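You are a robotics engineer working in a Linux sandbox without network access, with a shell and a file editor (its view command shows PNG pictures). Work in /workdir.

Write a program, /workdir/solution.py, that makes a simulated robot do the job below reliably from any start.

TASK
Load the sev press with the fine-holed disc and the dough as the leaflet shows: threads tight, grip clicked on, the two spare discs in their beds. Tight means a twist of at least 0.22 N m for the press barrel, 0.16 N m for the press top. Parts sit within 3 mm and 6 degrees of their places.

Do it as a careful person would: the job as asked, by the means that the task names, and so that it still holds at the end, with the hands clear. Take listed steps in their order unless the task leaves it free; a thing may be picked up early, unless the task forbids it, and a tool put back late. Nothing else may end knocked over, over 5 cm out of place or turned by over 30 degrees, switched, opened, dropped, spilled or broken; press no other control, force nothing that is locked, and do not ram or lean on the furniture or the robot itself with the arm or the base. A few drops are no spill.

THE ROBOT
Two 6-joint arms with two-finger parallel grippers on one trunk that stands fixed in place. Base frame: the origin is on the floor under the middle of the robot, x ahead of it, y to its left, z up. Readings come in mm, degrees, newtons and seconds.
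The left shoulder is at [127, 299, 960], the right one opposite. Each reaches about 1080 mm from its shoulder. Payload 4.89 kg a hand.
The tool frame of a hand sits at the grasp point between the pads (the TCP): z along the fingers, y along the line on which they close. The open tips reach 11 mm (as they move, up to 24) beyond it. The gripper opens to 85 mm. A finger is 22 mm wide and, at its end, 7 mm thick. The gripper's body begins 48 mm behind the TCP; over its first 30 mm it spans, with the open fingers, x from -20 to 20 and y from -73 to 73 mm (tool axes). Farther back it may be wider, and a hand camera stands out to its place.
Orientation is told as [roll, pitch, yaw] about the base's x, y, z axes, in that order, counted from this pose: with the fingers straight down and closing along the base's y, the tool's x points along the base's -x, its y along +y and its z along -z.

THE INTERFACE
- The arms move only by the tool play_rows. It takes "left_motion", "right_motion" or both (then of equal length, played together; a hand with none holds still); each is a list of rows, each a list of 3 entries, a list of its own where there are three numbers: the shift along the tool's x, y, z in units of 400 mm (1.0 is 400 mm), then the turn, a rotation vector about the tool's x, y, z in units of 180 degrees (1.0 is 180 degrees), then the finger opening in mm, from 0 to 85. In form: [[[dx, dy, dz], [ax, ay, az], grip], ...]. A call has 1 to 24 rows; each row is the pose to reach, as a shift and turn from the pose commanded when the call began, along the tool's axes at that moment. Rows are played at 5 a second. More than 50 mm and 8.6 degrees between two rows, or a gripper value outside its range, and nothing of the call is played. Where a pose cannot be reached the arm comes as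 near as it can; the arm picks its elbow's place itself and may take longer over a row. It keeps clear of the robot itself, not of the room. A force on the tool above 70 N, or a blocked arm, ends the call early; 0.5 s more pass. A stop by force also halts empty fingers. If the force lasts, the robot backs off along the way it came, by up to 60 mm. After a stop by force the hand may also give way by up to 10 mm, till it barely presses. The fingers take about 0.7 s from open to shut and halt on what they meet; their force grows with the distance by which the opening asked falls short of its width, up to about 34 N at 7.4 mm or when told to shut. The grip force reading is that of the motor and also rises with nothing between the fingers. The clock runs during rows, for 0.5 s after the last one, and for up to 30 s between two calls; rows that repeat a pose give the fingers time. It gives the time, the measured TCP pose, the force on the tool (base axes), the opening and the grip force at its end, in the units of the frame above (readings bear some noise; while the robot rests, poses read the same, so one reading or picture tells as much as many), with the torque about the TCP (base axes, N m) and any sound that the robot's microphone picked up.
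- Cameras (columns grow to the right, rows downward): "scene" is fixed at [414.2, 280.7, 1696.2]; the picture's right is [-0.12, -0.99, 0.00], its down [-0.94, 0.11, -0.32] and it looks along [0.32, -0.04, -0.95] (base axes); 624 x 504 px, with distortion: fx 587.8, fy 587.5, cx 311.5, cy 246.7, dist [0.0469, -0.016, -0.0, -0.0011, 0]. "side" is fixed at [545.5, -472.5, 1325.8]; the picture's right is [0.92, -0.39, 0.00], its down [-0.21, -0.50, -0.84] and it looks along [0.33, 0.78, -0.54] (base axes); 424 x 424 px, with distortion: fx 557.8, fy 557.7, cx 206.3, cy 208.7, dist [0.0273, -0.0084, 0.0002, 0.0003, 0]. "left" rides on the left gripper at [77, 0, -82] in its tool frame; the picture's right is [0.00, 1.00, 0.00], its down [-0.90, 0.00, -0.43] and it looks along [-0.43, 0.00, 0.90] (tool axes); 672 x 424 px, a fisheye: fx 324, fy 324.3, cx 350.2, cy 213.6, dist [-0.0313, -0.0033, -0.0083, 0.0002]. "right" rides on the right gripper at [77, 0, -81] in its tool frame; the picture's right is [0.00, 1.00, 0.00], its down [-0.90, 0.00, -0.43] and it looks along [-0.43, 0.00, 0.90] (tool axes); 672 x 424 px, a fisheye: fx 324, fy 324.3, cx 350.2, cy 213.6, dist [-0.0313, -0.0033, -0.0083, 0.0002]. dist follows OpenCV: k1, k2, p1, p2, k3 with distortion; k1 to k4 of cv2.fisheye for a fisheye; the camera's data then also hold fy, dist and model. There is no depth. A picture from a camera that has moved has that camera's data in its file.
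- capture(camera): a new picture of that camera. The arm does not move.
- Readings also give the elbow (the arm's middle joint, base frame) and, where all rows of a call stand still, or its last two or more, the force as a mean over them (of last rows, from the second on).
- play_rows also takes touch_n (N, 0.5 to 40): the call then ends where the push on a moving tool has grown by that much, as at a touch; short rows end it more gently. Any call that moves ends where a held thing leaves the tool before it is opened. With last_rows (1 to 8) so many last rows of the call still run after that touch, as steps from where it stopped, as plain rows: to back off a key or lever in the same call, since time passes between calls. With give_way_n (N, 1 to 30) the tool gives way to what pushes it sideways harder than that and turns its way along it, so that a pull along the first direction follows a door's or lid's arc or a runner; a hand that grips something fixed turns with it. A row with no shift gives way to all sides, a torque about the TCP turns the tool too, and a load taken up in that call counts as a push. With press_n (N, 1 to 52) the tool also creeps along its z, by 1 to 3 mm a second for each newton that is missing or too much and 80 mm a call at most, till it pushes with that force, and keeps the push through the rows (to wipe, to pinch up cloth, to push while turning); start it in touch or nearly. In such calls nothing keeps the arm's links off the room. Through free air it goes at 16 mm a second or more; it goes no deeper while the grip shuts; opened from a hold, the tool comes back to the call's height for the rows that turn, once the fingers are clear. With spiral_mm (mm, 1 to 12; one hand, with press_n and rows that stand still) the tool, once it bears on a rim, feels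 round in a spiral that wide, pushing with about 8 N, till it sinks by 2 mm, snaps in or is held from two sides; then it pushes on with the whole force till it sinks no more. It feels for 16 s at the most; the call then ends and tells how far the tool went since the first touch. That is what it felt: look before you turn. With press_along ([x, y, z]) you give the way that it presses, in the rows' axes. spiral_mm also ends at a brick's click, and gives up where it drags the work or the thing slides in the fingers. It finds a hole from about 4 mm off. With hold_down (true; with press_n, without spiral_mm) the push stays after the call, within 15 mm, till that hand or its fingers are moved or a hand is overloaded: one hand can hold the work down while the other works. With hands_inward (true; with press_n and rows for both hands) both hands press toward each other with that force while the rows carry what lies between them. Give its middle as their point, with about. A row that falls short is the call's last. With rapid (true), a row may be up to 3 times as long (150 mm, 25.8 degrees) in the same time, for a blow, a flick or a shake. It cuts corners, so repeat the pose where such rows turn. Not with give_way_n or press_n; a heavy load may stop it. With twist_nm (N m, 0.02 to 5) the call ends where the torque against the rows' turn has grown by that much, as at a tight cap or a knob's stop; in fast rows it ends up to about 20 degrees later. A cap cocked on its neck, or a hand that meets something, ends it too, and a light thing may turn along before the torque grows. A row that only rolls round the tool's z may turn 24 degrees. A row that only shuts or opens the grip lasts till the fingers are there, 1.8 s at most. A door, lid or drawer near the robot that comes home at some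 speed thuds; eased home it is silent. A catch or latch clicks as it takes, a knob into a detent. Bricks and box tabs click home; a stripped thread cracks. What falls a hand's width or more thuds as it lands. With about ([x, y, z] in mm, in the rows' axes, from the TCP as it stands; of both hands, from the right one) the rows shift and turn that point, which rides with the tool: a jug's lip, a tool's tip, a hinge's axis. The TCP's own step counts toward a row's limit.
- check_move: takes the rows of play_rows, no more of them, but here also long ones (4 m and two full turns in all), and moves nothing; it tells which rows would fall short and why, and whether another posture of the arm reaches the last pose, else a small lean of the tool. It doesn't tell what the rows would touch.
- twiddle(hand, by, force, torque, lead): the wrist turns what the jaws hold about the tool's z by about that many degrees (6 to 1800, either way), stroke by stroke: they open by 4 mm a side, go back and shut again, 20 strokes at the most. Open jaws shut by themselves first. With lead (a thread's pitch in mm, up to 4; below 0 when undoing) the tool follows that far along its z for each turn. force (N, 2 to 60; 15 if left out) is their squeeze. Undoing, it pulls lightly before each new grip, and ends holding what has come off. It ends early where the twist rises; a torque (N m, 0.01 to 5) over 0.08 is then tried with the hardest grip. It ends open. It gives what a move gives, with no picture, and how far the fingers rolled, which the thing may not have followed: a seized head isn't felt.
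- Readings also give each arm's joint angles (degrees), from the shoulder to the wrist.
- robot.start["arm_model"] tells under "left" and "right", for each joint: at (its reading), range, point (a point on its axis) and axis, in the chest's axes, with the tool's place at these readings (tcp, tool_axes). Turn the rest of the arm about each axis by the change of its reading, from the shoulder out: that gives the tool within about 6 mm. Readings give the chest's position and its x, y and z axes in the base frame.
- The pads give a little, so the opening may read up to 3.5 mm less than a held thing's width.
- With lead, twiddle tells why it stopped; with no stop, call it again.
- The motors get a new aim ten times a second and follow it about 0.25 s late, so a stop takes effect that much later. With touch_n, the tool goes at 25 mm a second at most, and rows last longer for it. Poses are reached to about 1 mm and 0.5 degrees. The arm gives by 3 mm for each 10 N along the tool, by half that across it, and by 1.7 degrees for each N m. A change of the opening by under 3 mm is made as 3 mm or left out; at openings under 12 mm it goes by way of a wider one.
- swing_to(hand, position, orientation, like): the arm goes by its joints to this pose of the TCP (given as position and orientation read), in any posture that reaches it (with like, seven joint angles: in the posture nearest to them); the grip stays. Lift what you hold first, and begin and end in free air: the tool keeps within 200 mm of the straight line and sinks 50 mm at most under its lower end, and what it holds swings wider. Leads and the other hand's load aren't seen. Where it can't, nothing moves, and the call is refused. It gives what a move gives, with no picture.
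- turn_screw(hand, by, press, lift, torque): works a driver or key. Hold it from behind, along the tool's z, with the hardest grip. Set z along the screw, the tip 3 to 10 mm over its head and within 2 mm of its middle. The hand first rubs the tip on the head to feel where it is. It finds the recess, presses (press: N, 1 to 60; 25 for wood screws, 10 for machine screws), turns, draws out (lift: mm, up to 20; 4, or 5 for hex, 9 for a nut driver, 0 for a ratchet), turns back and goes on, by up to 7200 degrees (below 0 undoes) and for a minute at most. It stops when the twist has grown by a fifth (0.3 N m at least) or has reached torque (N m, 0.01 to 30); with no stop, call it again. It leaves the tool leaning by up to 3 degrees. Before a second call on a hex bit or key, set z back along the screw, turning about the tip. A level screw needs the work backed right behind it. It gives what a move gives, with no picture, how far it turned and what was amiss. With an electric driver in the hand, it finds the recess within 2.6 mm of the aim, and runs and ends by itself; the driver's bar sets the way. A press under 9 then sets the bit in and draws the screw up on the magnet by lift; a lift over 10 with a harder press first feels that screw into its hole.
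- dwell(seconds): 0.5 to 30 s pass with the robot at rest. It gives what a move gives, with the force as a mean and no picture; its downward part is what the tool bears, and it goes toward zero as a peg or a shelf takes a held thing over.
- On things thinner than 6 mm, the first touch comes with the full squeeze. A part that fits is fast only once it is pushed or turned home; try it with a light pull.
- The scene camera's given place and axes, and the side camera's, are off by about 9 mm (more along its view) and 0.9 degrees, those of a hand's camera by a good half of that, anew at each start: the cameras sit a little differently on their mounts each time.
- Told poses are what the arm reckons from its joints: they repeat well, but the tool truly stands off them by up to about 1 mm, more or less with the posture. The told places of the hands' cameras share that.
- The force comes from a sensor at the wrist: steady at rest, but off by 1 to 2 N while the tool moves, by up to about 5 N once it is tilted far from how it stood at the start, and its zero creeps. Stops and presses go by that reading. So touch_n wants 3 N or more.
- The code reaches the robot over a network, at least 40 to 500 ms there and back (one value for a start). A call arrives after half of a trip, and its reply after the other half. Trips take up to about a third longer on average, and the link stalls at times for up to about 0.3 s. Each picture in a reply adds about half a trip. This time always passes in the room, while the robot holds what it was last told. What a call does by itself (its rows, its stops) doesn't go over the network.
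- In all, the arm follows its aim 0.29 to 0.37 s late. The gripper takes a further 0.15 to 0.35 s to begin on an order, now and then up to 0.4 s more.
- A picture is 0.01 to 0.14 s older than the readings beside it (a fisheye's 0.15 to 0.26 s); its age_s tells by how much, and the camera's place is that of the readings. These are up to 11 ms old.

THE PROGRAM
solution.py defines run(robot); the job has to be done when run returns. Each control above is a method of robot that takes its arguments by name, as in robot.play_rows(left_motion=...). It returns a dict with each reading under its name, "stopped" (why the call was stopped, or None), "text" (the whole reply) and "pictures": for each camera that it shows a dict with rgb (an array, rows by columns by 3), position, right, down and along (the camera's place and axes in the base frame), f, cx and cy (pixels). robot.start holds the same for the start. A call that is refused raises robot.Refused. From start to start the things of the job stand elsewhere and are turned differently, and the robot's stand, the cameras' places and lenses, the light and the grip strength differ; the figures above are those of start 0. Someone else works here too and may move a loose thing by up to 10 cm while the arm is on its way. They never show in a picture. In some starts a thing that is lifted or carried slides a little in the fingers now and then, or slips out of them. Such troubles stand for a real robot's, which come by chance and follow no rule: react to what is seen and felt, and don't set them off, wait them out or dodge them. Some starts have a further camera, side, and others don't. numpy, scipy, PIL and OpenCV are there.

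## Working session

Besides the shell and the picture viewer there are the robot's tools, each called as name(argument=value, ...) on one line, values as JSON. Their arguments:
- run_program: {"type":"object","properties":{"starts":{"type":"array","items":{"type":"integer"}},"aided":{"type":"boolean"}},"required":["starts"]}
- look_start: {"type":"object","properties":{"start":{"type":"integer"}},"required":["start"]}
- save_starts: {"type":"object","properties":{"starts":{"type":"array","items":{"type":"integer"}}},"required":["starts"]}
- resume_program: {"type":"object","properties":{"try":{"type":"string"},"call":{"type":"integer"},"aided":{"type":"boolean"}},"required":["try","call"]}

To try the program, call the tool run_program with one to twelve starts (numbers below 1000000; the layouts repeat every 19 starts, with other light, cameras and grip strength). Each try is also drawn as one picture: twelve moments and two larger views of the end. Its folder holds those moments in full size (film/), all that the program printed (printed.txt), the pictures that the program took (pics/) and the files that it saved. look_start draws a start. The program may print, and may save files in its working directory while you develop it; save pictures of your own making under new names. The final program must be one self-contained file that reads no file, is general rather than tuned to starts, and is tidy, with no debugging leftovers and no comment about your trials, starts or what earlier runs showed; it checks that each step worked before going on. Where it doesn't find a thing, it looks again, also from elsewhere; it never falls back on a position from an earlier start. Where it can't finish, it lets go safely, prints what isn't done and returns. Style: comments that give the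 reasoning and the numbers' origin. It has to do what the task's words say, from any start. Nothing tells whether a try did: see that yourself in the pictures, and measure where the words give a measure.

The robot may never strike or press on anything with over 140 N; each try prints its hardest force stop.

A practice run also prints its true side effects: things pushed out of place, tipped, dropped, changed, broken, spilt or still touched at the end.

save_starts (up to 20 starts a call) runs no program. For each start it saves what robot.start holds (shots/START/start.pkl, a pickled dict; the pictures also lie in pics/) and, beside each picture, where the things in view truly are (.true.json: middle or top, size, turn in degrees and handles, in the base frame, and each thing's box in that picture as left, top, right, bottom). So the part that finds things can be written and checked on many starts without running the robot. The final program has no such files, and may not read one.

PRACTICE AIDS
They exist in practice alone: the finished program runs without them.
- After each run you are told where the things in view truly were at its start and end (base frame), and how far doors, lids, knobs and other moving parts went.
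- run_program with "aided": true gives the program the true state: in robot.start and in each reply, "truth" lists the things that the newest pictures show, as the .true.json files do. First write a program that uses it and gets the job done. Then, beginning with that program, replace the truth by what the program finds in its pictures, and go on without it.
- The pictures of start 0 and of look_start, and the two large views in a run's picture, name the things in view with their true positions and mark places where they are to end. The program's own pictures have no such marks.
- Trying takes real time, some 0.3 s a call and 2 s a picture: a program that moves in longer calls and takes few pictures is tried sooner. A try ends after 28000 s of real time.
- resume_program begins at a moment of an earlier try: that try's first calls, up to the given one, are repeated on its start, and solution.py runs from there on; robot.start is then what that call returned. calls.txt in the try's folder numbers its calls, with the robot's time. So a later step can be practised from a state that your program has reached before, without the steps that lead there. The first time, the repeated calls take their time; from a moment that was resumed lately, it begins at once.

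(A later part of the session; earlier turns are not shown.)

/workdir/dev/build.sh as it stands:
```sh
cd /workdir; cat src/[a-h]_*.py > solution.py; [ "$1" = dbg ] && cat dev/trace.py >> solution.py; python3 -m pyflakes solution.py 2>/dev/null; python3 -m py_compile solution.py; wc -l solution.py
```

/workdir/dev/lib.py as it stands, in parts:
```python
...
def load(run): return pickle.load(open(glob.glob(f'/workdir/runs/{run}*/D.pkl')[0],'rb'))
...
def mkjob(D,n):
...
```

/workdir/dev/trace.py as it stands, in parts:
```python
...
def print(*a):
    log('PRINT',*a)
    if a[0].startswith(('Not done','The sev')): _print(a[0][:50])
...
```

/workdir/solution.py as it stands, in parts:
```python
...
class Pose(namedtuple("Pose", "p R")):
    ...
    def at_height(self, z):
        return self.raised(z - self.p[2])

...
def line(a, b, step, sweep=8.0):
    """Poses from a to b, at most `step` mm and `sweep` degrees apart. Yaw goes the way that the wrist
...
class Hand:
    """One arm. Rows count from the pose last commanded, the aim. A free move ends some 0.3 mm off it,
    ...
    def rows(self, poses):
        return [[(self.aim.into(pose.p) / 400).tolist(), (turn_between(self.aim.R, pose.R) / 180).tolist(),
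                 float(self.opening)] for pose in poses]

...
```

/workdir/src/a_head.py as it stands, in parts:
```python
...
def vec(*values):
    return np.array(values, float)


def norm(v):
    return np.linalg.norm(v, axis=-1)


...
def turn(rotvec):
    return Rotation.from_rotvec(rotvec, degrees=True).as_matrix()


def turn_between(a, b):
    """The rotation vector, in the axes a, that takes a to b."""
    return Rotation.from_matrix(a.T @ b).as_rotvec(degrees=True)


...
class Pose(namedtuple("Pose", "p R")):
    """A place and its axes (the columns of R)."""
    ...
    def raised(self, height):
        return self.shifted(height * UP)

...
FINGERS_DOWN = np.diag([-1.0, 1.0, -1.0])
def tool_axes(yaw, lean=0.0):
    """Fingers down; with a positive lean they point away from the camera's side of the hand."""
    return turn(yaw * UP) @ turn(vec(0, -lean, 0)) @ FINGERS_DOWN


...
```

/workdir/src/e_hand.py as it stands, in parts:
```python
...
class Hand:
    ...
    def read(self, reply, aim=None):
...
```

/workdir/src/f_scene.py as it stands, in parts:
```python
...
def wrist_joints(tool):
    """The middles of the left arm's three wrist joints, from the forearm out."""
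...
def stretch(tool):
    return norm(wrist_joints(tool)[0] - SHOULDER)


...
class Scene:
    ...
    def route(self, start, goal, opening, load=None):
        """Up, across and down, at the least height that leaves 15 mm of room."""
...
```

```bash
cd /workdir && cat src/h_job.py; cat dev/trace.py dev/drop.py dev/z4.py
```

```text
# ---------------------------------------------------------------- the job

# Heights above the ring's underside. Each thread first bears 6 mm (three turns) short of its seat.
THREAD_TRAVEL = 6.0
TOP_SKIRT, GRIP_SOCKET = 11.0, 12.5  # how far each goes over what it is put on
BARREL_SEAT = LIP_HEIGHT + DISC_HEIGHT
BARREL_RIM = BARREL_SEAT + BARREL_HEIGHT
PLUNGER_SEAT = BARREL_SEAT + DOUGH_HEIGHT
PLUNGER_LEFT_AT = PLUNGER_SEAT + 12  # clear of the dough, even if the rod has slid in the jaws
ROD_TIP = PLUNGER_SEAT + PLUNGER_HEIGHT
TOP_SEAT, GRIP_SEAT = BARREL_RIM - TOP_SKIRT, ROD_TIP - GRIP_SOCKET
ROD_HOLD = TOP_SEAT + TOP_HEIGHT + 16  # where a 22 mm finger fits between top and grip
# Twice what counts as tight (0.22 and 0.16 N m), since the reading includes friction elsewhere.
BARREL_TORQUE, TOP_TORQUE = 0.5, 0.38

# `felt`: only the action can tell that it worked, by a torque or a click; the check then adds to that.
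Step = namedtuple("Step", "name action check felt", defaults=(False,))


class Job(Worker):
    """The leaflet's steps. Each has an action, and a check that looks or feels whether it worked."""

    def __init__(self, robot):
        super().__init__(robot)
        self.right = Hand(robot, "right")
        self.barrel_end = None  # the one that points up, if that is known
        self.stand_home = None

    def in_stand(self, x, depth):
        return self.scene.poses["stand"] @ upright((x, 0, STAND_HEIGHT - depth))

    def in_press(self, height):
        return self.scene.poses["ring"].raised(height)

    def disc_seat(self, kind):
        """The disc's pose in its seat, and the height of the rim round it."""
        if kind in BED_X:
            return self.in_stand(BED_X[kind], BED_DEPTH), self.in_stand(0, 0).p[2]
        return self.in_press(LIP_HEIGHT), self.in_press(RING_HEIGHT).p[2]

    # ---- checks

    def seat_views(self, part, seat):
        self.scene.points["seat"] = seat.of(surface(part))
        views = self.inspect(seat.p + body(part)[:, 2].max() * UP)
        del self.scene.points["seat"]
        return views

    def accept(self, part, pose):
        if part in self.loose:
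            self.loose.remove(part)
            self.fitted.append(part)
        self.scene.note(part, pose)

    def check_seat(self, part, seat, buried=0.0, slack=2.2):
        """Sees that the part is at its seat's height, and takes the press's axis from it."""
        views, shape = self.seat_views(part, seat), above(part, buried)
        pose, match = fit(views, shape, next(search(views, shape, [seat], 3 + slack, ways=np.eye(3))), SHIFT)
        if match < 0.5 or abs(pose.p[2] - seat.p[2]) > slack:
            self.check_stand(views)
            raise Trouble(f"the {part.name} is not in its place")
        self.accept(part, pose.at_height(seat.p[2]))
        self.scene.note(RING, pose.at_height(self.scene.poses["ring"].p[2]))

    def check_disc(self, kind):
        """Feels that the disc lies flat in its seat. The bare seat is 2.4 mm lower; a disc that rides on
        the rim is 2 mm higher at its middle, and is nudged in."""
        disc, (seat, rim) = DISCS[kind], self.disc_seat(kind)
        self.check_stand([self.look_from(Pose(seat.p + 75 * UP, tool_axes(0)), 10)])
        excess = self.feel_top(seat.p + DISC_HEIGHT * UP)
        if excess > 1.3:
            self.centre_disc(seat.at_height(rim).p)
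            excess = self.feel_top(seat.p + DISC_HEIGHT * UP)
        self.hand.lift(25, step=8)
        if abs(excess) > 1.3:
            raise Trouble(f"the {disc.name} is not in its place")
        self.accept(disc, seat)
        if disc.period:
            self.align_disc(disc, seat)

    def check_dough(self):
        """Looks down the bore for the dough's upper end. The hand is beside it, which needs no more reach."""
        seat, axes = self.in_press(BARREL_SEAT), tool_axes(90)
        self.scene.points["seat"] = self.in_press(BARREL_RIM - 30).of(surface(DOUGH))  # it might have stuck
        view = self.look_from(Pose(self.in_press(BARREL_RIM + 45).p - CAMERA_PLACE[0] * axes[:, 0], axes), 10)
        del self.scene.points["seat"]
        _, match = locate([view], Part("dough's end", [circle(19.5, DOUGH_HEIGHT - 1)]), seat, 3)
        if match < 0.45:  # the empty bore matches about 0.3
            raise Trouble("the dough is not in its place")
        self.accept(DOUGH, seat)

    # ---- actions

    def lay_disc(self, kind):
        """The jaws don't fit in a seat with the disc, so they stop over the rim and let it down from
        there. They open no wider than the seat, and so guide it."""
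        hand, (seat, rim) = self.hand, self.disc_seat(kind)
        target = self.fetch(DISCS[kind], seat.at_height(rim + 2), 22)
        tool = self.tool_at(target)
        tool = tool.raised(rim - tips_height(tool, hand.width))
        hand.move(tool.raised(5), step=5)
        hand.settle(tool.raised(1), self.in_hand.p, within=0.45)
        self.release(3.2)
        hand.lift(10)

    def centre_disc(self, point):
        """Shuts the jaws to the seat's width, just over its rim, along two ways."""
        hand = self.hand
        for yaw in (-45, 45):
            tool = Pose(point + (tip_reach(50) + 0.7) * UP, tool_axes(yaw))
            self.travel(tool.raised(25))
            hand.open_to(75)
            if not hand.move(tool, step=3, touch_n=3):
                hand.open_to(50)
                hand.open_to(56)

    def align_disc(self, disc, seat):
        """Turns a disc, with the fingertips on its face, till it lies like the pattern drawn in its bed."""
        hand = self.hand
        for _ in range(3):
            view = self.look_from(Pose(seat.p + 50 * UP, tool_axes(0)), 10)
            read, pose, _ = read_disc(view, locate([view], disc, seat, 2)[0])
            error = wrap(pose.yaw - seat.yaw, disc.period)
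            if read is not disc or abs(error) < 3.5:
                return
            tool = Pose(seat.p + (DISC_HEIGHT + tip_reach(25)) * UP, tool_axes(0))
            hand.open_to(25)  # as far out on the face as the tips fit
            hand.settle(tool.raised(4))
            hand.lower_to(tool.p[2] - 3)
            hand.play([hand.aim] * 4, press_n=5)
            hand.move(hand.aim.spun(-error), sweep=2, press_n=5)
            hand.lift(25)

    def seat_ring(self):
        self.insert(self.fetch(RING, self.in_stand(POCKET_X, POCKET_DEPTH), 28), POCKET_DEPTH)
        self.release(10)

    def try_top_on_barrel(self):
        """Tries the top on the standing barrel, without turning it, and puts it back. On the barrel's
        upper end its thread bears; on the other end it sinks on."""
        barrel = self.confirm(BARREL, self.inspect(self.scene.poses["barrel"].p + BARREL_HEIGHT * UP))
        bearing = barrel.raised(BARREL_HEIGHT - TOP_SKIRT + THREAD_TRAVEL)
        short = self.insert(self.fetch(TOP, bearing, 22, DEEP_TOP_HOLD, [BARREL]), TOP_SKIRT - THREAD_TRAVEL)
        self.barrel_end = "upper" if short > -3 else "lower"
        self.hand.lift(28, step=3)
        self.put_down(self.taken_from)

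    def set_barrel(self):
        """The barrel's ends look alike and both fit the ring, but only one takes the top."""
        self.find(TOP)
        if is_lying(BARREL, self.find(BARREL)):
            self.barrel_end = None
            self.stand_up(BARREL)
        if not self.barrel_end:
            self.try_top_on_barrel()
        if self.barrel_end == "lower":
            self.barrel_end = None
            self.lay_down(BARREL)
            self.stand_up(BARREL, [True])
            self.barrel_end = "upper"
        bearing = BARREL_SEAT + THREAD_TRAVEL
        self.insert(self.fetch(BARREL, self.in_press(bearing), 25), RING_HEIGHT - bearing)
        self.release()

    def load_dough(self):
        # The rim would wedge the tips shut on the dough, so they stop 4 mm above it.
        depth = HOLDS["dough"].height - HOLDS["dough"].past - 7
        target = self.fetch(DOUGH, self.in_press(BARREL_RIM - depth), depth + 20)
        extra = self.in_press(BARREL_RIM + 7).p[2] - tips_height(self.tool_at(target), self.hand.width)
        self.insert(target.raised(extra), depth - extra)
        self.release()

    def set_plunger(self):
        """Two mm down the bore it becomes a push fit, of about 10 N."""
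        target = self.fetch(PLUNGER, self.in_press(BARREL_RIM - 2), 22)
        self.insert(target, 3)
        self.hand.push_to(self.tool_at(target).p[2] + 2 - BARREL_RIM + PLUNGER_LEFT_AT, 25)
        self.release(28)

    def push_plunger(self):
        left_to_go = self.feel_top(self.in_press(PLUNGER_LEFT_AT + PLUNGER_HEIGHT).p) + PLUNGER_LEFT_AT - PLUNGER_SEAT
        self.hand.push_to(self.hand.pose.p[2] - left_to_go, 25)

    def set_top(self):
        to_tip = ROD_TIP - TOP_SEAT - THREAD_TRAVEL
        target = self.fetch(TOP, self.in_press(TOP_SEAT + THREAD_TRAVEL), to_tip + 16)
        self.insert(target.raised(to_tip - TOP_SKIRT - 10), 10)
        self.hand.lower_to(self.tool_at(target).p[2] + 9, step=4)
        self.insert(target, TOP_SKIRT - THREAD_TRAVEL)
        self.release()

    def set_grip(self):
        self.hand.snapped = False
        self.insert(self.fetch(GRIP, self.in_press(GRIP_SEAT), GRIP_SOCKET + 16), GRIP_SOCKET)
        self.release()

    def bring_stand_into_reach(self):
        """If the rod is beyond the right arm's reach, slides the stand nearer by the shortest free way."""
        stand, rod = self.scene.poses["stand"], self.in_press(ROD_HOLD).p
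        if right_hand_on(rod):
            return
        self.stand_home = self.stand_home or stand
        others = self.scene.obstacles(self.fitted)
        others = others[~over_stand(stand, others, 5)]
        for distance, way in itertools.product(range(8, 120, 4), [*stand.R.T[:2], *-stand.R.T[:2]]):
            if right_hand_on(rod + (distance - 6) * way) and not over_stand(stand, others - distance * way).any():
                self.push_stand(distance * way)
                return self.check_seat(GRIP, self.in_press(GRIP_SEAT))
        raise Trouble("the right hand cannot reach the rod")

    def return_stand(self):
        way_back = self.stand_home.p - self.scene.poses["stand"].p if self.stand_home else np.zeros(3)
        if norm(way_back) > 8:
            self.push_stand(way_back)
            self.check_seat(GRIP, self.in_press(GRIP_SEAT - 1))

    def click_grip(self):
        """The click takes more force than the plunger's fit and the dough bear, so the right hand holds
        the rod against it."""
        left, right = self.hand, self.right
        if left.snapped:
            return
        self.bring_stand_into_reach()
        tool = right_hand_on(self.in_press(ROD_HOLD).p)
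        if not tool:
            raise Trouble("the right hand cannot reach the rod")
        before, rest = tool.shifted(-70 * tool.R[:, 2]), right.aim
        self.feel_top(self.in_press(GRIP_SEAT + GRIP_HEIGHT).p)
        lowest = left.pose.p[2] - 7  # the plunger springs back by 5 mm, no more
        right.opening = 40
        try:
            if right.move(before, step=30, sweep=6) or right.move(tool, step=4, touch_n=8):
                raise Trouble("the right hand met something")
            right.open_to(0)
            if abs(right.width - HOLDS["plunger"].width) > 3:
                raise Trouble("the right hand missed the rod")
            while not left.snapped and left.pose.p[2] > lowest and left.force[2] < 50:
                self.squeeze_between_hands(2.3)
            self.squeeze_between_hands(-left.force[2])
        finally:
            right.open_to(40)
            left.lift(30)
            right.move(before, step=8)
            right.move(rest, step=30, sweep=6)
        if not left.snapped:
            raise Trouble("the grip does not click")

    def squeeze_between_hands(self, force):
        """Adds this force, the left hand down and the right up. An arm gives 0.65 mm a newton along its
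        tool and 0.24 across it, so the rod stays where it is."""
        left, right, shares = self.hand, self.right, force * vec(0.4, 0.8, 1, 1)
        reply = left.robot.play_rows(left_motion=left.rows([left.aim.raised(-0.65 * share) for share in shares]),
                                     right_motion=right.rows([right.aim.raised(0.24 * share) for share in shares]))
        left.read(reply)
        right.read(reply)

    # ---- the order

    def steps(self):
        def disc(kind):
            return lambda: self.lay_disc(kind), lambda: self.check_disc(kind)

        def at(part, height, **options):
            return lambda: self.check_seat(part, self.in_press(height), **options)

        return [
            Step("finding the stand", self.calibrate, lambda: None, True),
            Step("star disc into its bed", *disc("star")),
            Step("slotted disc into its bed", *disc("slotted")),
            Step("ring into the stand", self.seat_ring,
                 lambda: self.check_seat(RING, self.in_stand(POCKET_X, POCKET_DEPTH), POCKET_DEPTH)),
            Step("fine-holed disc into the ring", *disc("fine-holed")),
            Step("barrel into the ring", self.set_barrel, at(BARREL, BARREL_SEAT + THREAD_TRAVEL, buried=7)),
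            Step("barrel screwed tight", lambda: self.screw_on(BARREL, BARREL_TORQUE),
                 at(BARREL, BARREL_SEAT, buried=13), True),
            Step("dough into the barrel", self.load_dough, self.check_dough),
            Step("plunger into the barrel", self.set_plunger, at(PLUNGER, PLUNGER_LEFT_AT, buried=6, slack=11)),
            Step("plunger down onto the dough", self.push_plunger, at(PLUNGER, PLUNGER_SEAT, buried=6)),
            Step("top over the rod", self.set_top, at(TOP, TOP_SEAT + THREAD_TRAVEL)),
            Step("top screwed tight", lambda: self.screw_on(TOP, TOP_TORQUE), at(TOP, TOP_SEAT), True),
            Step("grip onto the rod", self.set_grip, at(GRIP, GRIP_SEAT)),
            Step("grip clicked on", self.click_grip, at(GRIP, GRIP_SEAT - 1), True),
            Step("stand back in its place", self.return_stand, lambda: None, True)]

    def goes_well(self, name, deed):
        try:
            deed()
        except (Trouble, self.hand.robot.Refused) as trouble:
            print(f"{name}: {trouble}")
            self.let_go()
            if isinstance(trouble, StandMoved):
                self.goes_well(name, self.refind_stand)
            if isinstance(trouble, NoRoom):
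                self.goes_well(name, functools.partial(self.make_room, trouble.part))
            return False
        return True

    def attempt(self, step):
        """Up to eight tries. The check follows trouble too: a part may have slipped into its very seat."""
        for _ in range(8):
            if (self.goes_well(step.name, step.action) or not step.felt) and self.goes_well(step.name, step.check):
                return True
        return False


def run(robot):
    job = Job(robot)
    job.right.move(Pose(vec(480, -330, 1080), tool_axes(0)), step=40)  # beside its shoulder, out of the way
    steps = job.steps()
    while steps and job.attempt(steps[0]):
        steps.pop(0)
    with contextlib.suppress(Trouble):
        job.travel(Pose(vec(600, 400, job.scene.table + 300), tool_axes(0)))
    print("Not done: " + "; ".join(step.name for step in steps) if steps else "The sev press is loaded.")


# ======== development tracer (not part of the final program)
import pickle,traceback,sys,time
np.set_printoptions(precision=1,suppress=True,linewidth=250)
LOG=open('log.txt','w'); _print=print
def log(*a): _print(*a,file=LOG,flush=True)
def print(*a):
    log('PRINT',*a)
    if a[0].startswith(('Not done','The sev')): _print(a[0][:50])
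TN={'ring':'six-sided ring','barrel':'press barrel','dough':'potato dough roll','top':'press top','grip':'wooden palm grip','stand':'sev press stand'}
def fmt(x):
    if isinstance(x,Pose): return '<%s y%.1f t%.1f>'%(x.p,x.yaw,x.tilt)
    if isinstance(x,Part): return x.name
    if isinstance(x,Grasp): return 'G(%d,%d,%d,%d)'%x[1:]
    if isinstance(x,(float,np.floating)): return '%.2f'%x
    if isinstance(x,tuple): return '('+' '.join(map(fmt,x))+')'
    if isinstance(x,dict): return ' '.join('%s %.2f'%(k[:7],v) for k,v in x.items())
    if isinstance(x,list): return '[%d]'%len(x)
    if isinstance(x,(View,Worker,Scene,Hand)) or callable(x): return ''
    return str(x)
class Spy:
    def __init__(s,robot):
        s._r=robot; s.start=robot.start; s.Refused=robot.Refused; s.D=[]; s.last=robot.start; s.n=0; s.T={}
    def __getattr__(s,k):
        def f(**kw):
            r=getattr(s._r,k)(**kw); s.n+=1
            fr=sys._getframe(1); names=[]
            while fr and len(names)<7: names.append(fr.f_code.co_name); fr=fr.f_back
            who='<'.join([n for n in names if n not in('play','move','w','<lambda>','attempt')][:2])
            if k=='capture':
                T={t['name']:t for t in r.get('truth') or []}
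                pic=dict(r['pictures'][kw['camera']]); pic['png']=cv2.imencode('.png',np.asarray(pic.pop('rgb'),np.uint8))[1]
                J=JOB[0]
                s.D.append(dict(n=s.n,who=who,cam=kw['camera'],pic=pic,read={a:b for a,b in s.last.items() if a.startswith('left')},truth=T,mount=J.hand.mount.copy(),held=J.held and J.held.name,in_hand=J.in_hand and tuple(J.in_hand),poses={a:tuple(b) for a,b in J.scene.poses.items()},step=STEP[0]))
                log('[%d] capture #%d'%(s.n,len(s.D)-1),who)
                for n,t in T.items():
                    o=s.T.get(n)
                    if 'shirt' not in n and o and (norm(vec(*o['centre'])-t['centre'])>1.8 or abs(o['tilt']-t['tilt'])>1): log('      TRUE',n,t['centre'],t['yaw'],t['tilt'],t['foot_top_z']); s.T[n]=t
                    s.T.setdefault(n,t)
            elif 'left_position' in r:
                s.last=r
                if 'right_motion' in kw: log('   R',vec(*r['right_position']),'F',vec(*r['right_ft_force']),'w',r['right_grip_width'],r['right_grip_force'],'elbow',r['right_joint angles'][3])
                log('[%d]'%s.n,who,vec(*r['left_position']),vec(*r['left_orientation']),'F',vec(*r['left_ft_force']),'T',r['left_wrist_torque'][2],'w',r['left_grip_width'],r['left_grip_force'],('HEARD '+str(r['heard'])) if r.get('heard') else '',('touch' if 'changed by as much' in r['stopped'] else 'STOP '+r['stopped']) if r.get('stopped') else '')
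            return r
        return f
JOB=[None]; STEP=['']; QUIET=[0]
def traced(f,name,quiet=False):
    def w(*a,**k):
        if a and isinstance(a[0],Worker): JOB[0]=a[0]
        if name=='attempt': STEP[0]=a[1].name; log('=====',a[1].name,'t=%.0f'%a[0].hand.robot.last['time'])
        t=time.process_time(); QUIET[0]+=quiet
        try: r=f(*a,**k)
        finally: QUIET[0]-=quiet
        if name=='slid_to':
            if r is not a[3]: log('   SLID',a[1].name,r.p-a[3].p,turn_between(a[3].R,r.R))
        elif name=='stray_spots': log('   strays',r)
        elif not QUIET[0] and name!='attempt': log('   >',name,' '.join(fmt(x) for x in a if not(isinstance(x,np.ndarray) and x.ndim>1)),'->',fmt(r),'%.1fs'%(time.process_time()-t))
        if name=='update':
            for n,p in a[0].poses.items(): log('        ',n,fmt(p))
        if name=='calibrate': log('   mount',a[0].hand.mount.round(2).tolist())
        return r
    return w
for _c,_ns in ((Job,'attempt calibrate plan try_top_on_barrel insert screw_on feel_top push_stand look_closely pinch plan_shove'),):
    for _n in _ns.split():
        if hasattr(_c,_n): setattr(_c,_n,traced(getattr(_c,_n),_n,_n=='look_closely'))
Scene.update=traced(Scene.update,'update',True)
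for _n,_q in (('fit',0),('locate',1),('find_stand',1),('read_disc',0),('slid_to',1),('stray_spots',1),('calibrate_roughly',1)): globals()[_n]=traced(globals()[_n],_n,_q)
_run=run
def run(robot):
    robot=Spy(robot)
    try: _run(robot)
    except Exception: log(traceback.format_exc()); _print(traceback.format_exc()[-700:])
    pickle.dump(robot.D,open('D.pkl','wb'))

# ======== practice only: lets go of parts at random points of a carry
RNG=np.random.default_rng(); DROPS={}; P_DROP=0.6; N_DROP=1; TIP=[0]
_play=Hand.play
def play(self,poses,**o):
    J=JOB[0]; who=sys._getframe(2).f_code.co_name
    if J and J.held and who=='carry' and len(poses)>5 and DROPS.get((STEP[0],J.held.name),0)<N_DROP and RNG.random()<P_DROP*(0.5 if 'barrel into' in STEP[0] else 1) and (N_DROP==1 or sys._getframe(3).f_code.co_name=='fetch'):
        DROPS[STEP[0],J.held.name]=DROPS.get((STEP[0],J.held.name),0)+1
        k=RNG.integers(1,len(poses)-3); first=max(0,k-15)
        if first: _play(self,poses[:first])
        if TIP[0]:
            _play(self,poses[first:k]); _play(self,line(self.aim,self.aim.at_height(max(self.aim.p[2],830))@Pose(np.zeros(3),turn(vec(0,TIP[0],0))),20)[1:])
            poses=[self.aim]*30; first=0;k=1
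        rows=self.rows(poses[first:k+4]); at=poses[k]@J.in_hand
        for r in rows[k-first:]: r[2]=self.width+12
        self.read(self.robot.play_rows(left_motion=rows))
        log('   DROP',J.held.name,fmt(at))
        self.open_to(self.opening)
        self.stopped='dropped'; return self.stopped
    return _play(self,poses,**o)
Hand.play=play

N_DROP=9
def _run(robot):
    job=Job(robot); JOB[0]=job
    job.right.move(Pose(vec(480, -330, 1080), tool_axes(0)), step=40)
    steps=job.steps(); job.attempt(steps[0]); globals()['P_DROP']=1
    plan=job.plan; force=[]
    def plan2(part,*a,**k):
        if part.name in force and DROPS.get((STEP[0],part.name)): force.remove(part.name); raise NoRoom(part)
        return plan(part,*a,**k)
    job.plan=plan2; force+=['slotted disc','grip','top']
    globals()['N_DROP']=1
    for s in steps[1:5]: log('PRINT RESULT:',job.attempt(s))
    globals()['N_DROP']=9
    for part,h,tip in ((DOUGH,100,45),(PLUNGER,110,68),(TOP,150,0),(GRIP,163,0)):
        for i in range(5):
            STEP[0]=part.name; log('=====',part.name,i)
            globals()['P_DROP']=i==0; TIP[0]=tip
            if job.goes_well(part.name,lambda:job.fetch(part,job.in_stand(POCKET_X,POCKET_DEPTH).raised(h),28)):
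                log('PRINT FETCHED: fetched'); job.let_go(); break
    job.overview(VIEWPOINTS)
```

```bash
cd /workdir && grep -n "" runs/073_start55/log.txt | awk -F: '{print}' | sed -n '/\[41[5-9]\]/,/\[47[0-5]\]/p' | cut -c1-230 | sed 's/  */ /g' | head -120; ls runs/073_start55 runs/073_start55/film | head -40
```

```text
621:[415] mean_squeeze<holding [757. 62.8 839.4] [-0.2 33.1 2.4] F [-0.7 -0.1 0.2] T 0.04 w 37.2 0.0 
622:[416] mean_squeeze<holding [757. 62.8 839.4] [-0.2 33.1 2.4] F [-0.6 0. 0.2] T 0.05 w 37.2 0.1 
623:[417] mean_squeeze<holding [757. 62.7 839.4] [-0.2 33.1 2.4] F [-0.6 0. 0.3] T 0.05 w 37.2 0.1 
624:[418] mean_squeeze<holding [757. 62.8 839.4] [-0.2 33.1 2.4] F [-0.7 0. 0.3] T 0.06 w 37.2 0.1 
625:[419] open_to<release [757. 62.7 839.4] [-0.2 33.1 2.4] F [-0.8 0.1 0.4] T 0.06 w 51.2 0.1 
626:===== dough 1
627:[420] travel<look_from [ 703.6 374.4 1039.7] [-0.1 2.8 0.4] F [ 0.6 -0.7 0.1] T 0.0 w 85.2 0.1 
628:[421] travel<look_from [ 699. 400. 1040.] [-0.1 0.3 0.3] F [ 0.6 -1. 0.4] T 0.0 w 85.2 0.0 
629:[422] look<look_from [ 699.1 399.9 1039.9] [0. 0.3 0.3] F [ 0.9 -1. 0.3] T -0.01 w 85.2 0.1 
630:[423] capture #80 look<look_from
631: TRUE potato dough roll [770.0, 30.0, 759.0] 72.0 90 [734.0, 785.0]
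632:[424] travel<look_from [ 700.1 100.1 1040.8] [0. 0.3 0.3] F [1. 0. 0.6] T -0.01 w 85.2 0.0 
633:[425] look<look_from [ 700. 100.1 1040.7] [0. 0.3 0.3] F [1.1 0. 0.7] T -0.01 w 85.2 0.1 
634:[426] capture #81 look<look_from
635:[427] travel<look_from [ 870.2 130.2 1039.8] [-0.1 -9.7 0.2] F [ 0.4 -0.6 1.2] T 0.0 w 85.2 0.0 
636:[428] look<look_from [ 870.1 130.2 1039.9] [-0.1 -9.7 0.2] F [ 0.9 -0.4 1.2] T -0.01 w 85.2 0.0 
637:[429] capture #82 look<look_from
638:[430] travel<look_from [ 880.1 399.8 1040. ] [ 0.1 -5.2 0.1] F [ 1.2 -1. 0.8] T 0.01 w 85.2 0.0 
639:[431] look<look_from [ 880.1 399.6 1040. ] [ 0.1 -5.2 0.1] F [ 1. -0.9 0.5] T 0.01 w 85.2 0.1 
640:[432] capture #83 look<look_from
641: > locate [4] stand <[849.5 221. 739.7] y-90.2 t0.0> -> (<[850.1 222. 739.7] y-90.2 t0.0> 0.98) 0.1s
642: > update [4] [5] -> grip 1.00 top 0.98 dough 0.94 plunger 0.89 barrel 0.86 6.3s
643: stand <[849.5 221. 739.7] y-90.2 t0.0>
644: grip <[677. 215.4 739.7] y-0.0 t0.0>
645: top <[833.6 415.3 739.7] y-0.0 t0.0>
646: plunger <[958.2 139.9 739.7] y-0.0 t0.0>
647: barrel <[708.4 410.3 764.4] y89.8 t90.0>
648: leaflet <[1024.2 150.7 739.7] y-91.4 t0.0>
649: star disc <[849.5 215. 763.7] y-90.2 t0.0>
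650: slotted disc <[849.3 153. 763.7] y-90.2 t0.0>
651: ring <[850.3 282.9 760.7] y-90.2 t0.0>
652: fine-holed disc <[850.3 282.9 764.1] y-90.2 t0.0>
653: dough <[798.4 22.3 760. ] y162.0 t90.0>
654: strays [array([771.2, 33.2, 762.2]), array([1071.4, -95.3, 751.7]), array([1023.2, -66.8, 803. ]), array([1131.6, -202.1, 784.3]), array([1068.8, -133.3, 788.1]), array([1124.1, -77.7, 751.4]), array([1006.3, -36.
655:[433] travel<look_from [769.5 32.1 902.3] [ 0. 0. -0.2] F [ 0.8 -0.4 0.6] T 0.01 w 85.2 0.0 
656:[434] travel<look_from [769.6 31.2 882.5] [ 0. 0. -0.2] F [ 0.5 -0.3 0.8] T 0.0 w 85.2 0.0 
657:[435] look<look_from [769.6 31.4 882.6] [ 0. -0.1 -0.2] F [ 0.2 -0.4 0.7] T 0.0 w 85.2 0.2 
658:[436] capture #84 look<look_from
659:[437] travel<look_from [769.6 31.5 882.7] [ 0. -0.2 80.2] F [ 0.9 -0.4 0.4] T 0.0 w 85.2 0.1 
660:[438] look<look_from [769.6 31.5 882.8] [ 0. -0.2 80.2] F [ 0.8 -0.3 0.4] T 0.0 w 85.2 0.1 
661:[439] capture #85 look<look_from
662:[440] travel<look_from [769.6 31.6 882.8] [ -0.3 -0.1 -80.1] F [ 0.6 -0.4 0.5] T 0.0 w 85.2 0.0 
663:[441] travel<look_from [769.6 31.6 882.9] [ -0.3 -0.1 -80. ] F [ 0.6 -0.5 0.6] T 0.0 w 85.2 0.0 
664:[442] look<look_from [769.6 31.6 882.8] [ -0.3 -0.1 -80. ] F [ 0.5 -0.3 0.4] T 0.01 w 85.2 0.1 
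665:[443] capture #86 look<look_from
666: > look_closely dough [769.8 31.6 760. ] -> (0.85 <[798.4 22. 760. ] y162.5 t90.0>) 3.0s
667: > plan dough [20] [108] 60 -> (G(180,30,0,0) <[856. 68. 739.7] y60.0 t0.0>) 0.1s
668:[444] travel<look_from [759.5 34.6 822.1] [ -0.1 -30.1 -17.6] F [1.5 0.2 0.7] T -0.08 w 85.2 0.1 
669:[445] look<look_from [759.6 34.6 822.3] [ -0.1 -30.1 -17.6] F [1.7 0.1 0.6] T -0.07 w 85.2 0.2 
670:[446] capture #87 look<look_from
671: > locate [1] dough <[798.4 22. 760. ] y162.5 t90.0> -> (<[798.9 22. 760. ] y162.3 t90.0> 0.95) 0.0s
672:[447] take<tip_over [759.6 34.6 822.3] [ -0.1 -30.1 -17.6] F [ 1.6 -0.1 0.5] T -0.06 w 60.0 0.1 
673:[448] take<tip_over [759.5 34.7 777.8] [ -0.1 -30.1 -17.6] F [ 1.4 -0.1 1.3] T -0.05 w 60.0 0.0 
674:[449] take<tip_over [759.5 34.6 773.2] [ -0.1 -30.1 -17.6] F [1.7 0.2 0.4] T -0.08 w 60.0 0.0 
675:[450] open_to<pinch [759.4 34.7 773.2] [ -0.1 -30.1 -17.6] F [1.7 0.4 0.4] T -0.09 w 47.2 0.0 
676:[451] ease_shut<pinch [759.8 34.1 774.2] [ -0.1 -30.1 -17.8] F [1.2 0.2 0.9] T -0.08 w 36.0 2.7 
677:[452] mean_squeeze<pinch [759.9 34.1 774.2] [ -0.1 -30.1 -17.7] F [1.3 0.1 0.9] T -0.06 w 36.0 3.1 
678:[453] mean_squeeze<pinch [759.9 34.1 774.2] [ -0.1 -30.1 -17.7] F [1.4 0. 0.9] T -0.06 w 36.0 2.9 
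679:[454] mean_squeeze<pinch [759.9 34.1 774.2] [ -0.1 -30.1 -17.7] F [1.3 0.2 0.7] T -0.08 w 36.0 3.0 
680:[455] mean_squeeze<pinch [759.9 34.1 774.2] [ -0.1 -30.1 -17.7] F [1.3 0.2 0.8] T -0.07 w 36.0 2.6 
681:[456] mean_squeeze<pinch [759.9 34.1 774.2] [ -0.1 -30.1 -17.7] F [1.4 0. 0.7] T -0.06 w 36.0 2.8 
682: > pinch 37.40 -> True 0.0s
683:[457] lift<take [759.8 34.1 785.4] [ -0.1 -30.1 -17.7] F [ 1.5 -0.1 0.1] T -0.07 w 36.0 3.0 
684:[458] travel<carry [849.2 55.7 802.5] [ -0.1 60.1 -120.2] F [ 1.1 -1.9 0.8] T 0.22 w 36.0 2.2 
685:[459] look<check_hold [849.2 55.7 802.5] [ -0.1 60.1 -120.2] F [ 1.1 -1.8 0.9] T 0.21 w 36.0 2.9 
686:[460] capture #88 look<check_hold
687: TRUE potato dough roll [857.0, 68.0, 791.0] 42.0 180 [761.0, 821.0]
688: SLID dough [-5. 0.1 5.1] [-0. 5.4 0. ]
689:[461] put_down<tip_over [846. 50.4 792.8] [ -0.5 65.5 -120.5] F [ 0.8 -1.9 0.3] T 0.18 w 36.0 2.6 
690:[462] lower_to<put_down [845.1 50.5 784.3] [ -0.5 65.5 -120.5] F [ 1.3 -2.1 2.1] T 0.3 w 36.0 2.7 touch
691:[463] open_to<release [845.5 50.7 784.8] [ -0.5 65.5 -120.5] F [ 0.7 -1.4 2.1] T 0.21 w 50.0 0.2 
692: > plan dough [124] [18] 28 [5] -> (G(-80,0,0,0) <[849.7 283. 860.7] y9.8 t0.0>) 0.2s
693:[464] travel<look_from [872.4 70.5 801.6] [ 64.7 72.5 -52.8] F [ 11.1 29.5 -63.3] T -2.33 w 76.5 0.2 STOP stopped in row 5 (left hand): the force on the tool passed its limit at 145 N (the readings are from after the stop)
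694:PRINT dough: the hand did not arrive (stopped in row 5 (left hand): the force on the tool passed its limit at 145 N (the readings are from after the stop); the commanded pose is now the measured one)
695:===== dough 2
696: > plan dough [124] [18] 28 [5] -> (G(-80,0,0,0) <[849.7 283. 860.7] y9.8 t0.0>) 0.2s
697:[465] lift<look_from [920.6 112.9 821. ] [ 81.8 28.6 -33.1] F [ 2.2 -1.1 4.2] T 0.21 w 76.8 0.1 STOP stopped in row 1 (left hand): the arm was blocked; the commanded pose is now the measured one
698:[466] travel<look_from [921. 112.4 822.3] [ 81.6 28.8 -33.4] F [ 1.6 -1.5 4.1] T 0.24 w 85.2 0.0 STOP stopped in row 1 (left hand): the arm was blocked (hand on something outside); the commanded pose is now the measured on
699:PRINT dough: the hand did not arrive (stopped in row 1 (left hand): the arm was blocked (hand on something outside); the commanded pose is now the measured one)
700:===== dough 3
701: > plan dough [124] [18] 28 [5] -> (G(-80,0,0,0) <[849.7 283. 860.7] y9.8 t0.0>) 0.2s
702:[467] lift<look_from [921.3 113.5 847. ] [ 79.5 28.6 -35.4] F [ 1. -1.8 1.6] T 0.24 w 85.2 0.0 
703:[468] travel<look_from [856.2 66.2 839.8] [ 1.2 1.4 -79. ] F [ 0.4 -0.9 0.6] T 0.0 w 85.2 0.1 
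704:[469] look<look_from [856.1 66.1 839.5] [ 1.2 1.4 -79. ] F [ 0.2 -0.9 0.6] T 0.0 w 85.2 0.0 
705:[470] capture #89 look<look_from
runs/073_start55:
D.pkl
calls.txt
film
film.png
log.txt
pics
printed.txt
solution.py

runs/073_start55/film:
00_0s.png
01_37s.png
02_96s.png
03_158s.png
04_223s.png
05_362s.png
06_501s.png
07_782s.png
08_925s.png
09_1099s.png
10_1359s.png
11_1543s.png
```

```bash
cd /workdir && sed -n '456,470p' runs/073_start55/calls.txt | cut -c1-400; cat runs/073_start55/printed.txt | tail -20 | cut -c1-600; cat dev/lib.py; cat > tmp/q.py <<'E'
import pickle,numpy as np,cv2
D=pickle.load(open('runs/073_start55/D.pkl','rb'))
for i in (86,87,88,89,90):
    print(i,D[i]['n'],D[i]['read']['left_joint angles'],D[i]['read']['left_elbow'],D[i]['read']['left_position'],D[i]['read']['left_orientation'])
S=pickle.load(open('shots/0/start.pkl','rb'))
for j in S['arm_model']['left']['joints'] if 'joints' in S['arm_model']['left'] else S['arm_model']['left'].items(): print(j)
ims=[cv2.imdecode(D[i]['pic']['png'],1) for i in (81,87,88,89)]
cv2.imwrite('tmp/v.png',np.vstack([np.hstack(ims[:2]),np.hstack(ims[2:])])[...,::-1])
E
python3 tmp/q.py
```

```text
456 892.0 s play_rows
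457 893.4 s play_rows
458 899.0 s play_rows
459 900.0 s play_rows
460 900.0 s capture
461 901.5 s play_rows
462 904.5 s play_rows
463 906.0 s play_rows
464 908.3 s play_rows
465 911.1 s play_rows
466 911.8 s play_rows
467 913.7 s play_rows
468 918.5 s play_rows
469 919.4 s play_rows
470 919.7 s capture
import glob,pickle,sys,json
for f in sorted(glob.glob('/workdir/src/[a-y]_*.py')): exec(compile(open(f).read(),f,'exec'))
np.set_printoptions(precision=2,suppress=True,linewidth=170)
def overlay(view,items,centre=None,half=80,size=400):
    c=view.project(items[0][1].of(np.vstack(items[0][0].solids or [r[0] for r in items[0][0].recesses]).mean(0)) if centre is None else centre); s=size/(2*half)
    M=np.array([[s,0,size/2-s*c[0]],[0,s,size/2-s*c[1]]])
    im=cv2.warpAffine((view.rgb*(.6+.4*view.usable[...,None]))[...,::-1].astype(np.uint8),M,(size,size),flags=cv2.INTER_CUBIC)
    for (part,pose),col in zip(items,itertools.cycle([(255,0,0),(0,0,255),(0,160,0)])):
        for u in view.project(view.outline(part,pose,4)[0]): cv2.circle(im,tuple(np.round((M@[*u,1])*16).astype(int)),16,col,-1,cv2.LINE_AA,4)
    return im[::-1,::-1].copy()
def sheet(name,ims,c=4):
    ims=list(ims)
    while len(ims)%c: ims.append(np.zeros_like(ims[0]))
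    cv2.imwrite(name,np.vstack([np.hstack(ims[i:i+c]) for i in range(0,len(ims),c)]))
def toolof(d):
    r=d['read']; return Pose(vec(*r['left_position']),Rotation.from_euler('xyz',r['left_orientation'],degrees=True).as_matrix()@FINGERS_DOWN)
def mount0(D): return np.r_[np.zeros(6),np.mean([toolof(d).of(CAMERA_PLACE)-d['pic']['position'] for d in D if d['cam']=='left'],0)]
def mkview(d,mount=None):
    if 'png' in d['pic']: d['pic']['rgb']=cv2.imdecode(d['pic'].pop('png'),1)
    if mount is None: mount=d['mount'].copy()
    if d['cam']!='left': return View(d['pic'],np.zeros(9))
    tool=toolof(d); v=View(d['pic'],mount)
    for b in hand_boxes(d['read']['left_grip_width']): v.hide(tool.of(list(itertools.product(*b.T))))
    return v
def tpose(t):
    if t['tilt']>45:
        R=turn(t['yaw']*UP)@turn(vec(0,90,0)); return Pose(vec(*t['centre'])-52.5*R[:,2],R)
    return upright([*t['centre'][:2],t['foot_top_z'][0]],t['yaw'])
def load(run): return pickle.load(open(glob.glob(f'/workdir/runs/{run}*/D.pkl')[0],'rb'))
def shapefit(sets,make,x,fr=SLIDE_SPIN):
    def cost(x):
        part=make(*x); r=[]
        for vs,g in sets:
            p,m=fit(vs,part,g,fr,(2,2))
            for v in vs:
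                X,n=v.outline(part,p); u=v.project(X); mi,h=v.nearest_edges(u,n,2.5); k=(sample(v.usable,u[None])[0]>.99); r+=list(np.where(h>5,mi,2)[k])
        return np.mean(np.log1p((np.array(r)/.5)**2))
    x=np.array(x,float); best=cost(x); b0=best
    for st in (.8,.4,.2,.1):
        for _ in range(3):
            for i in range(len(x)):
                for s in (st,-st):
                    y=x.copy(); y[i]+=s; c=cost(y)
                    if c<best: best,x=c,y; break
    print(x,round(b0,3),round(best,3)); return x
def loadk(k): return pickle.load(open(glob.glob(f'/workdir/runs/01[78]_start{k}/D.pkl')[0],'rb'))
def alltruth(D):
    T={}
    for d in D: T.update(d['truth'])
    return T

PARTS={p.name:p for p in [STAND,*DISCS.values(),RING,BARREL,DOUGH,PLUNGER,TOP,GRIP]}
TN={'ring':'six-sided ring','barrel':'press barrel','dough':'potato dough roll','top':'press top','grip':'wooden palm grip','stand':'sev press stand'}

class FakeRobot:
    Refused=KeyError
    def __init__(s,d): s.start={**d['read'],**{k.replace('left','right'):v for k,v in d['read'].items()}}
PARTS={p.name:p for p in [STAND,LEAFLET,RING,BARREL,DOUGH,PLUNGER,TOP,GRIP,*DISCS.values()]}
def mkjob(D,n):
    d=[d for d in D if d['n']>=n][0]; J=Job(FakeRobot(d)); d0=[x for x in D if 'star disc' in x['step']][0]
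    J.scene.table=d['poses']['stand'][0][2]
    for k,p in d0['poses'].items():
        if k.endswith('disc'): J.scene.note_post(PARTS[k],p[0])
        if k!='leaflet': J.scene.firm_ground.append(middle(PARTS[k],Pose(*p)))
    for k,p in d['poses'].items():
        if k in PARTS: J.scene.note(PARTS[k],Pose(*p))
    J.scene.firm_ground+=list(J.scene.points['stand'][::10]); J.scene.points['other things']=np.zeros((0,3))
    return J
86 443 [19.1, 49.4, 0.0, 57.1, 106.3, 89.8, -60.9] [363.1, 308.1, 1237.1] [769.6, 31.6, 882.8] [-0.3, -0.1, -80.0]
87 446 [19.5, 45.4, 0.0, 89.6, 165.0, 90.8, 1.6] [343.0, 313.1, 1259.0] [759.6, 34.6, 822.3] [-0.1, -30.1, -17.6]
88 460 [29.8, 73.3, 0.0, 40.8, 114.6, 150.1, -90.7] [410.0, 212.1, 1082.0] [849.2, 55.7, 802.5] [-0.1, 60.1, -120.2]
89 470 [15.6, 62.2, 0.0, 39.2, 101.9, 91.8, -63.4] [419.9, 312.2, 1158.0] [856.1, 66.1, 839.5] [1.2, 1.4, -79.0]
90 474 [-10.3, 19.5, 0.0, 82.0, 101.6, 89.9, -10.5] [201.0, 438.0, 1361.0] [700.2, 399.5, 1040.1] [-0.1, -0.1, -0.2]
('at', [-28.89, -5.69, 0.0, 104.96, 99.24, 89.98, -28.92])
('range', [[-170.0, 170.0], [-95.0, 112.0], [0.0, 0.0], [2.0, 164.0], [-66.0, 273.0], [-170.0, 170.0], [-175.0, 175.0]])
('point', [[60.0, 420.0, 0.0], [126.7, 299.2, 0.0], [126.7, 299.2, 0.0], [26.5, 393.5, 422.9], [365.2, 580.4, 359.7], [426.6, 469.2, 359.7], [514.1, 517.5, 259.7]])
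('axis', [[0.0, 0.0, -1.0], [-0.4831, 0.8756, 0.0], [0.0, 0.0, 0.0], [-0.4831, 0.8756, 0.0], [0.4831, -0.8756, 0.0], [0.8756, 0.4831, -0.0006], [0.0004, 0.0006, 1.0]])
('slides', [False, False, False, False, False, False, False])
('tcp', [514.1, 517.4, 117.6])
('tool_axes', [[-1.0, 0.0005, 0.0004], [0.0005, 1.0, -0.0006], [-0.0004, -0.0006, -1.0]])
```

View /workdir/tmp/v.png

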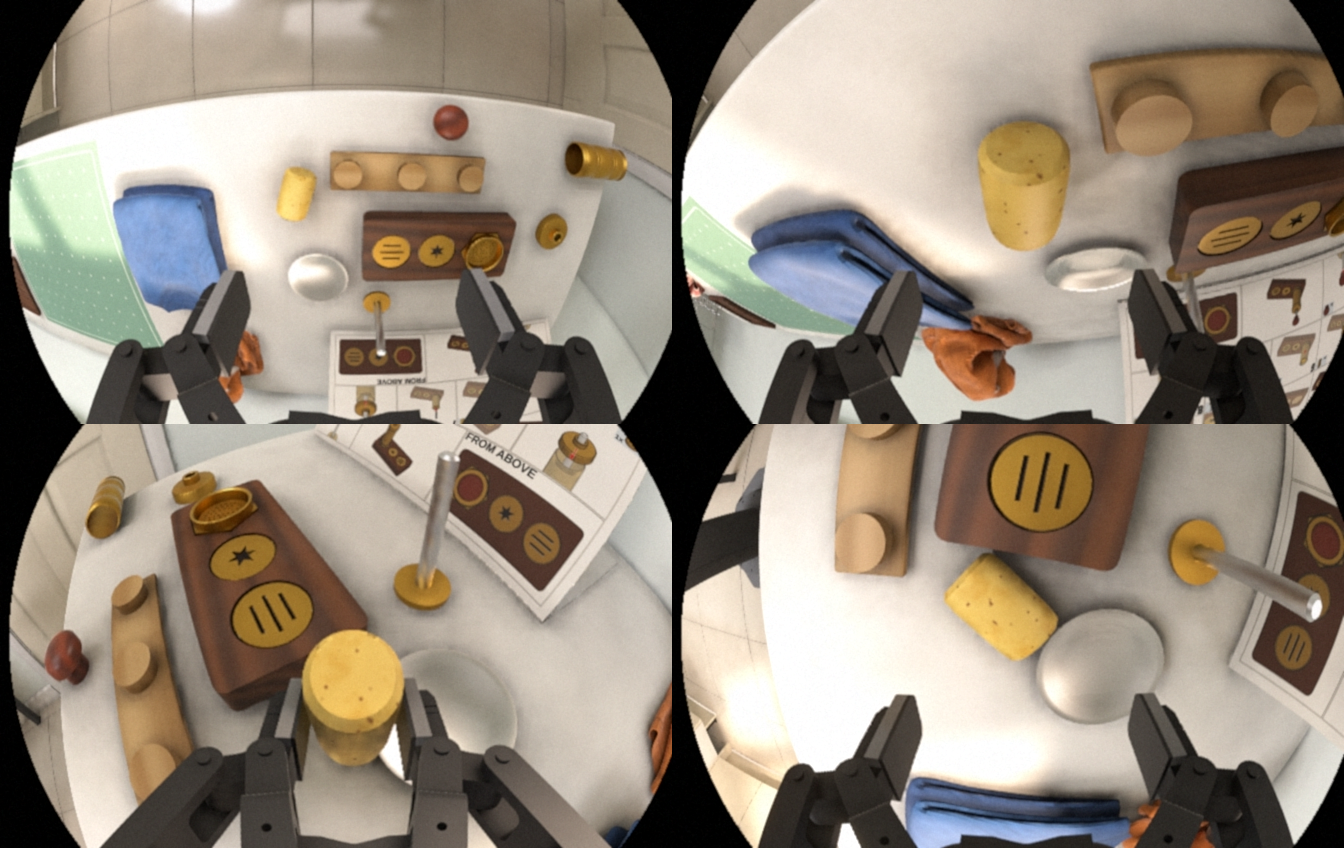

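```bash
cd /workdir && cat > dev/ik.py <<'E'
S0=pickle.load(open('/workdir/shots/0/start.pkl','rb')); AM=S0['arm_model']['left']
def fk(q):
    P=Pose(vec(*AM['tcp']),Rotation.from_matrix(np.array(AM['tool_axes']).T).as_matrix())
    for i in range(6,-1,-1):
        R=turn(vec(*AM['axis'][i])*(q[i]-AM['at'][i])); c=vec(*AM['point'][i])
        P=Pose(c+R@(P.p-c),R@P.R)
    return P.raised(960)
def ik(P,q0):
    def r(q):
        F=fk(q); return np.r_[F.p-P.p,5*turn_between(P.R,F.R),q[2]]
    s=least_squares(r,q0); return s.x,norm(s.fun)
def rp(p,o): return Pose(vec(*p),Rotation.from_euler('xyz',o,degrees=True).as_matrix()@FINGERS_DOWN)
E
cat > tmp/q.py <<'E'
exec(open('dev/lib.py').read()); exec(open('dev/ik.py').read())
q=vec(29.8, 73.3, 0.0, 40.8, 114.6, 150.1, -90.7)
for p,o in (([849.2, 55.7, 802.5],[-0.1, 60.1, -120.2]),([845.5,50.7,784.8],[-0.5,65.5,-120.5]),([872.4,70.5,801.6],[64.7,72.5,-52.8]),([920.6,112.9,821],[81.8,28.6,-33.1]),([921.3,113.5,847],[79.5,28.6,-35.4])):
    P=rp(p,o); q,e=ik(P,q); print(q,e,'yaw',P.yaw,'z',P.R[:,2],'y',P.R[:,1], wrist_joints(P).round().tolist())
a=rp([845.5,50.7,784.8],[-0.5,65.5,-120.5]); b=Pose(vec(856,66,840),tool_axes(-80))
q=vec(29.8, 73.3, 0.0, 40.8, 114.6, 150.1, -90.7)
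D=load('073_start55'); J=mkjob(D,470)
for P in J.scene.route(a,b,85):
    q,e=ik(P,q); print(P.p,round(P.yaw,1),round(P.tilt,1),q,round(e,2),round(stretch(P)))
E
python3 tmp/q.py
```

```text
[ 29.78  73.26  -0.    40.85 114.65 150.1  -90.67] 1.4033388277455117e-10 yaw -120.11331030323339 z [ 0.43  0.75 -0.5 ] y [ 0.87 -0.5  -0.  ] [[724.0, 40.0, 922.0], [657.0, -76.0, 922.0], [744.0, -126.0, 923.0]]
[ 30.88  76.7    0.    38.84 113.51 155.48 -88.  ] 1.8103071264656106e-13 yaw -120.04501737838854 z [ 0.45  0.79 -0.41] y [ 0.87 -0.5  -0.  ] [[719.0, 26.0, 889.0], [650.0, -89.0, 889.0], [736.0, -140.0, 885.0]]
[ 30.15  84.63  -0.    27.18  99.51 172.44 -61.68] 7.06980069381067e-11 yaw -116.43526226797418 z [ 0.47  0.87 -0.13] y [ 0.86 -0.43  0.27] [[741.0, 25.0, 854.0], [673.0, -91.0, 854.0], [758.0, -140.0, 833.0]]
[ 26.29  97.12  -0.     6.59 125.33 172.26 -50.66] 2.0464230696248986e-12 yaw -106.34645459767266 z [ 0.48  0.87 -0.13] y [ 0.47 -0.14  0.87] [[780.0, 65.0, 814.0], [720.0, -56.0, 814.0], [804.0, -97.0, 851.0]]
[ 26.13  89.97  -0.    17.18 131.45 169.89 -53.64] 1.0609198195667561e-10 yaw -104.23468363981347 z [ 0.5   0.85 -0.16] y [ 0.49 -0.12  0.86] [[778.0, 68.0, 845.0], [719.0, -53.0, 845.0], [801.0, -93.0, 886.0]]
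[845.5  50.7 803.2] -120.0 114.5 [ 30.88  75.04  -0.    39.46 112.47 155.48 -88.  ] 0.0 769
[845.5  50.7 821.6] -120.0 114.5 [ 30.88  73.46  -0.    39.89 111.33 155.48 -88.  ] 0.0 768
[845.5  50.7 840. ] -120.0 114.5 [ 30.88  71.97   0.    40.14 110.09 155.48 -88.  ] 0.0 767
[845.5  50.7 840. ] -120.0 114.5 [ 30.88  71.97   0.    40.14 110.09 155.48 -88.  ] 0.0 767
[846.55  52.23 840.  ] -116.1 121.0 [ 29.87  72.26   0.    34.54 100.31 148.72 -82.63] 0.0 780
[847.6   53.76 840.  ] -112.1 127.6 [ 28.66  73.13   0.    28.73  93.2  141.89 -79.26] 0.0 792
[848.65  55.29 840.  ] -108.1 134.1 [ 27.28  74.21   0.    23.2   87.9  135.07 -76.89] 0.0 800
[849.7   56.82 840.  ] -104.1 140.7 [ 25.75  75.09   0.    18.63  84.18 128.31 -75.03] 0.0 806
[850.75  58.35 840.  ] -100.1 147.2 [ 24.11  75.22   0.    16.14  82.38 121.63 -73.43] 0.0 809
[851.8   59.88 840.  ] -96.0 153.8 [ 22.37  74.01   0.    16.86  82.93 115.04 -71.92] 0.0 808
[852.85  61.41 840.  ] -92.0 160.3 [ 20.58  71.61   0.    20.55  85.63 108.57 -70.4 ] 0.0 804
[853.9   62.94 840.  ] -88.0 166.9 [ 18.76  68.58   0.    25.98  89.82 102.22 -68.77] 0.0 796
[854.95  64.47 840.  ] -84.0 173.4 [ 16.93  65.38  -0.    32.25  95.06  96.02 -66.95] 0.0 785
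[856.  66. 840.] -80.0 180.0 [ 15.12  62.25   0.    38.89 101.15  90.   -64.88] 0.0 771
[856.  66. 840.] -80.0 180.0 [ 15.12  62.25   0.    38.89 101.15  90.   -64.88] 0.0 771
[856.  66. 840.] -80.0 180.0 [ 15.12  62.25   0.    38.89 101.15  90.   -64.88] 0.0 771
```

```bash
cd /workdir && sh dev/build.sh && cat >> solution.py <<'E'

def run(robot):
    h=Hand(robot,'left'); h.opening=50
    def show(tag,r): print(tag,r['left_position'],r['left_orientation'],r['left_joint angles'],r['left_ft_force'],r['left_grip_width'],r.get('stopped'))
    show('start',robot.start)
    a=h.aim; b=Pose(vec(856,66,840),tool_axes(-80))
    ac=line(a.at_height(840),b,28); P=line(a,ac[0],20)[1:]+ac
    for o in (50,85):
        h.opening=o; print(o,robot.check_move(left_motion=h.rows(P))['text'][:600])
    h.opening=50
    for p in P[:6]:
        r=robot.play_rows(left_motion=h.rows([p])); h.read(r,p); show('row',r)
        if h.stopped: print(r['text']); break
E
```

```text
1802 solution.py
```

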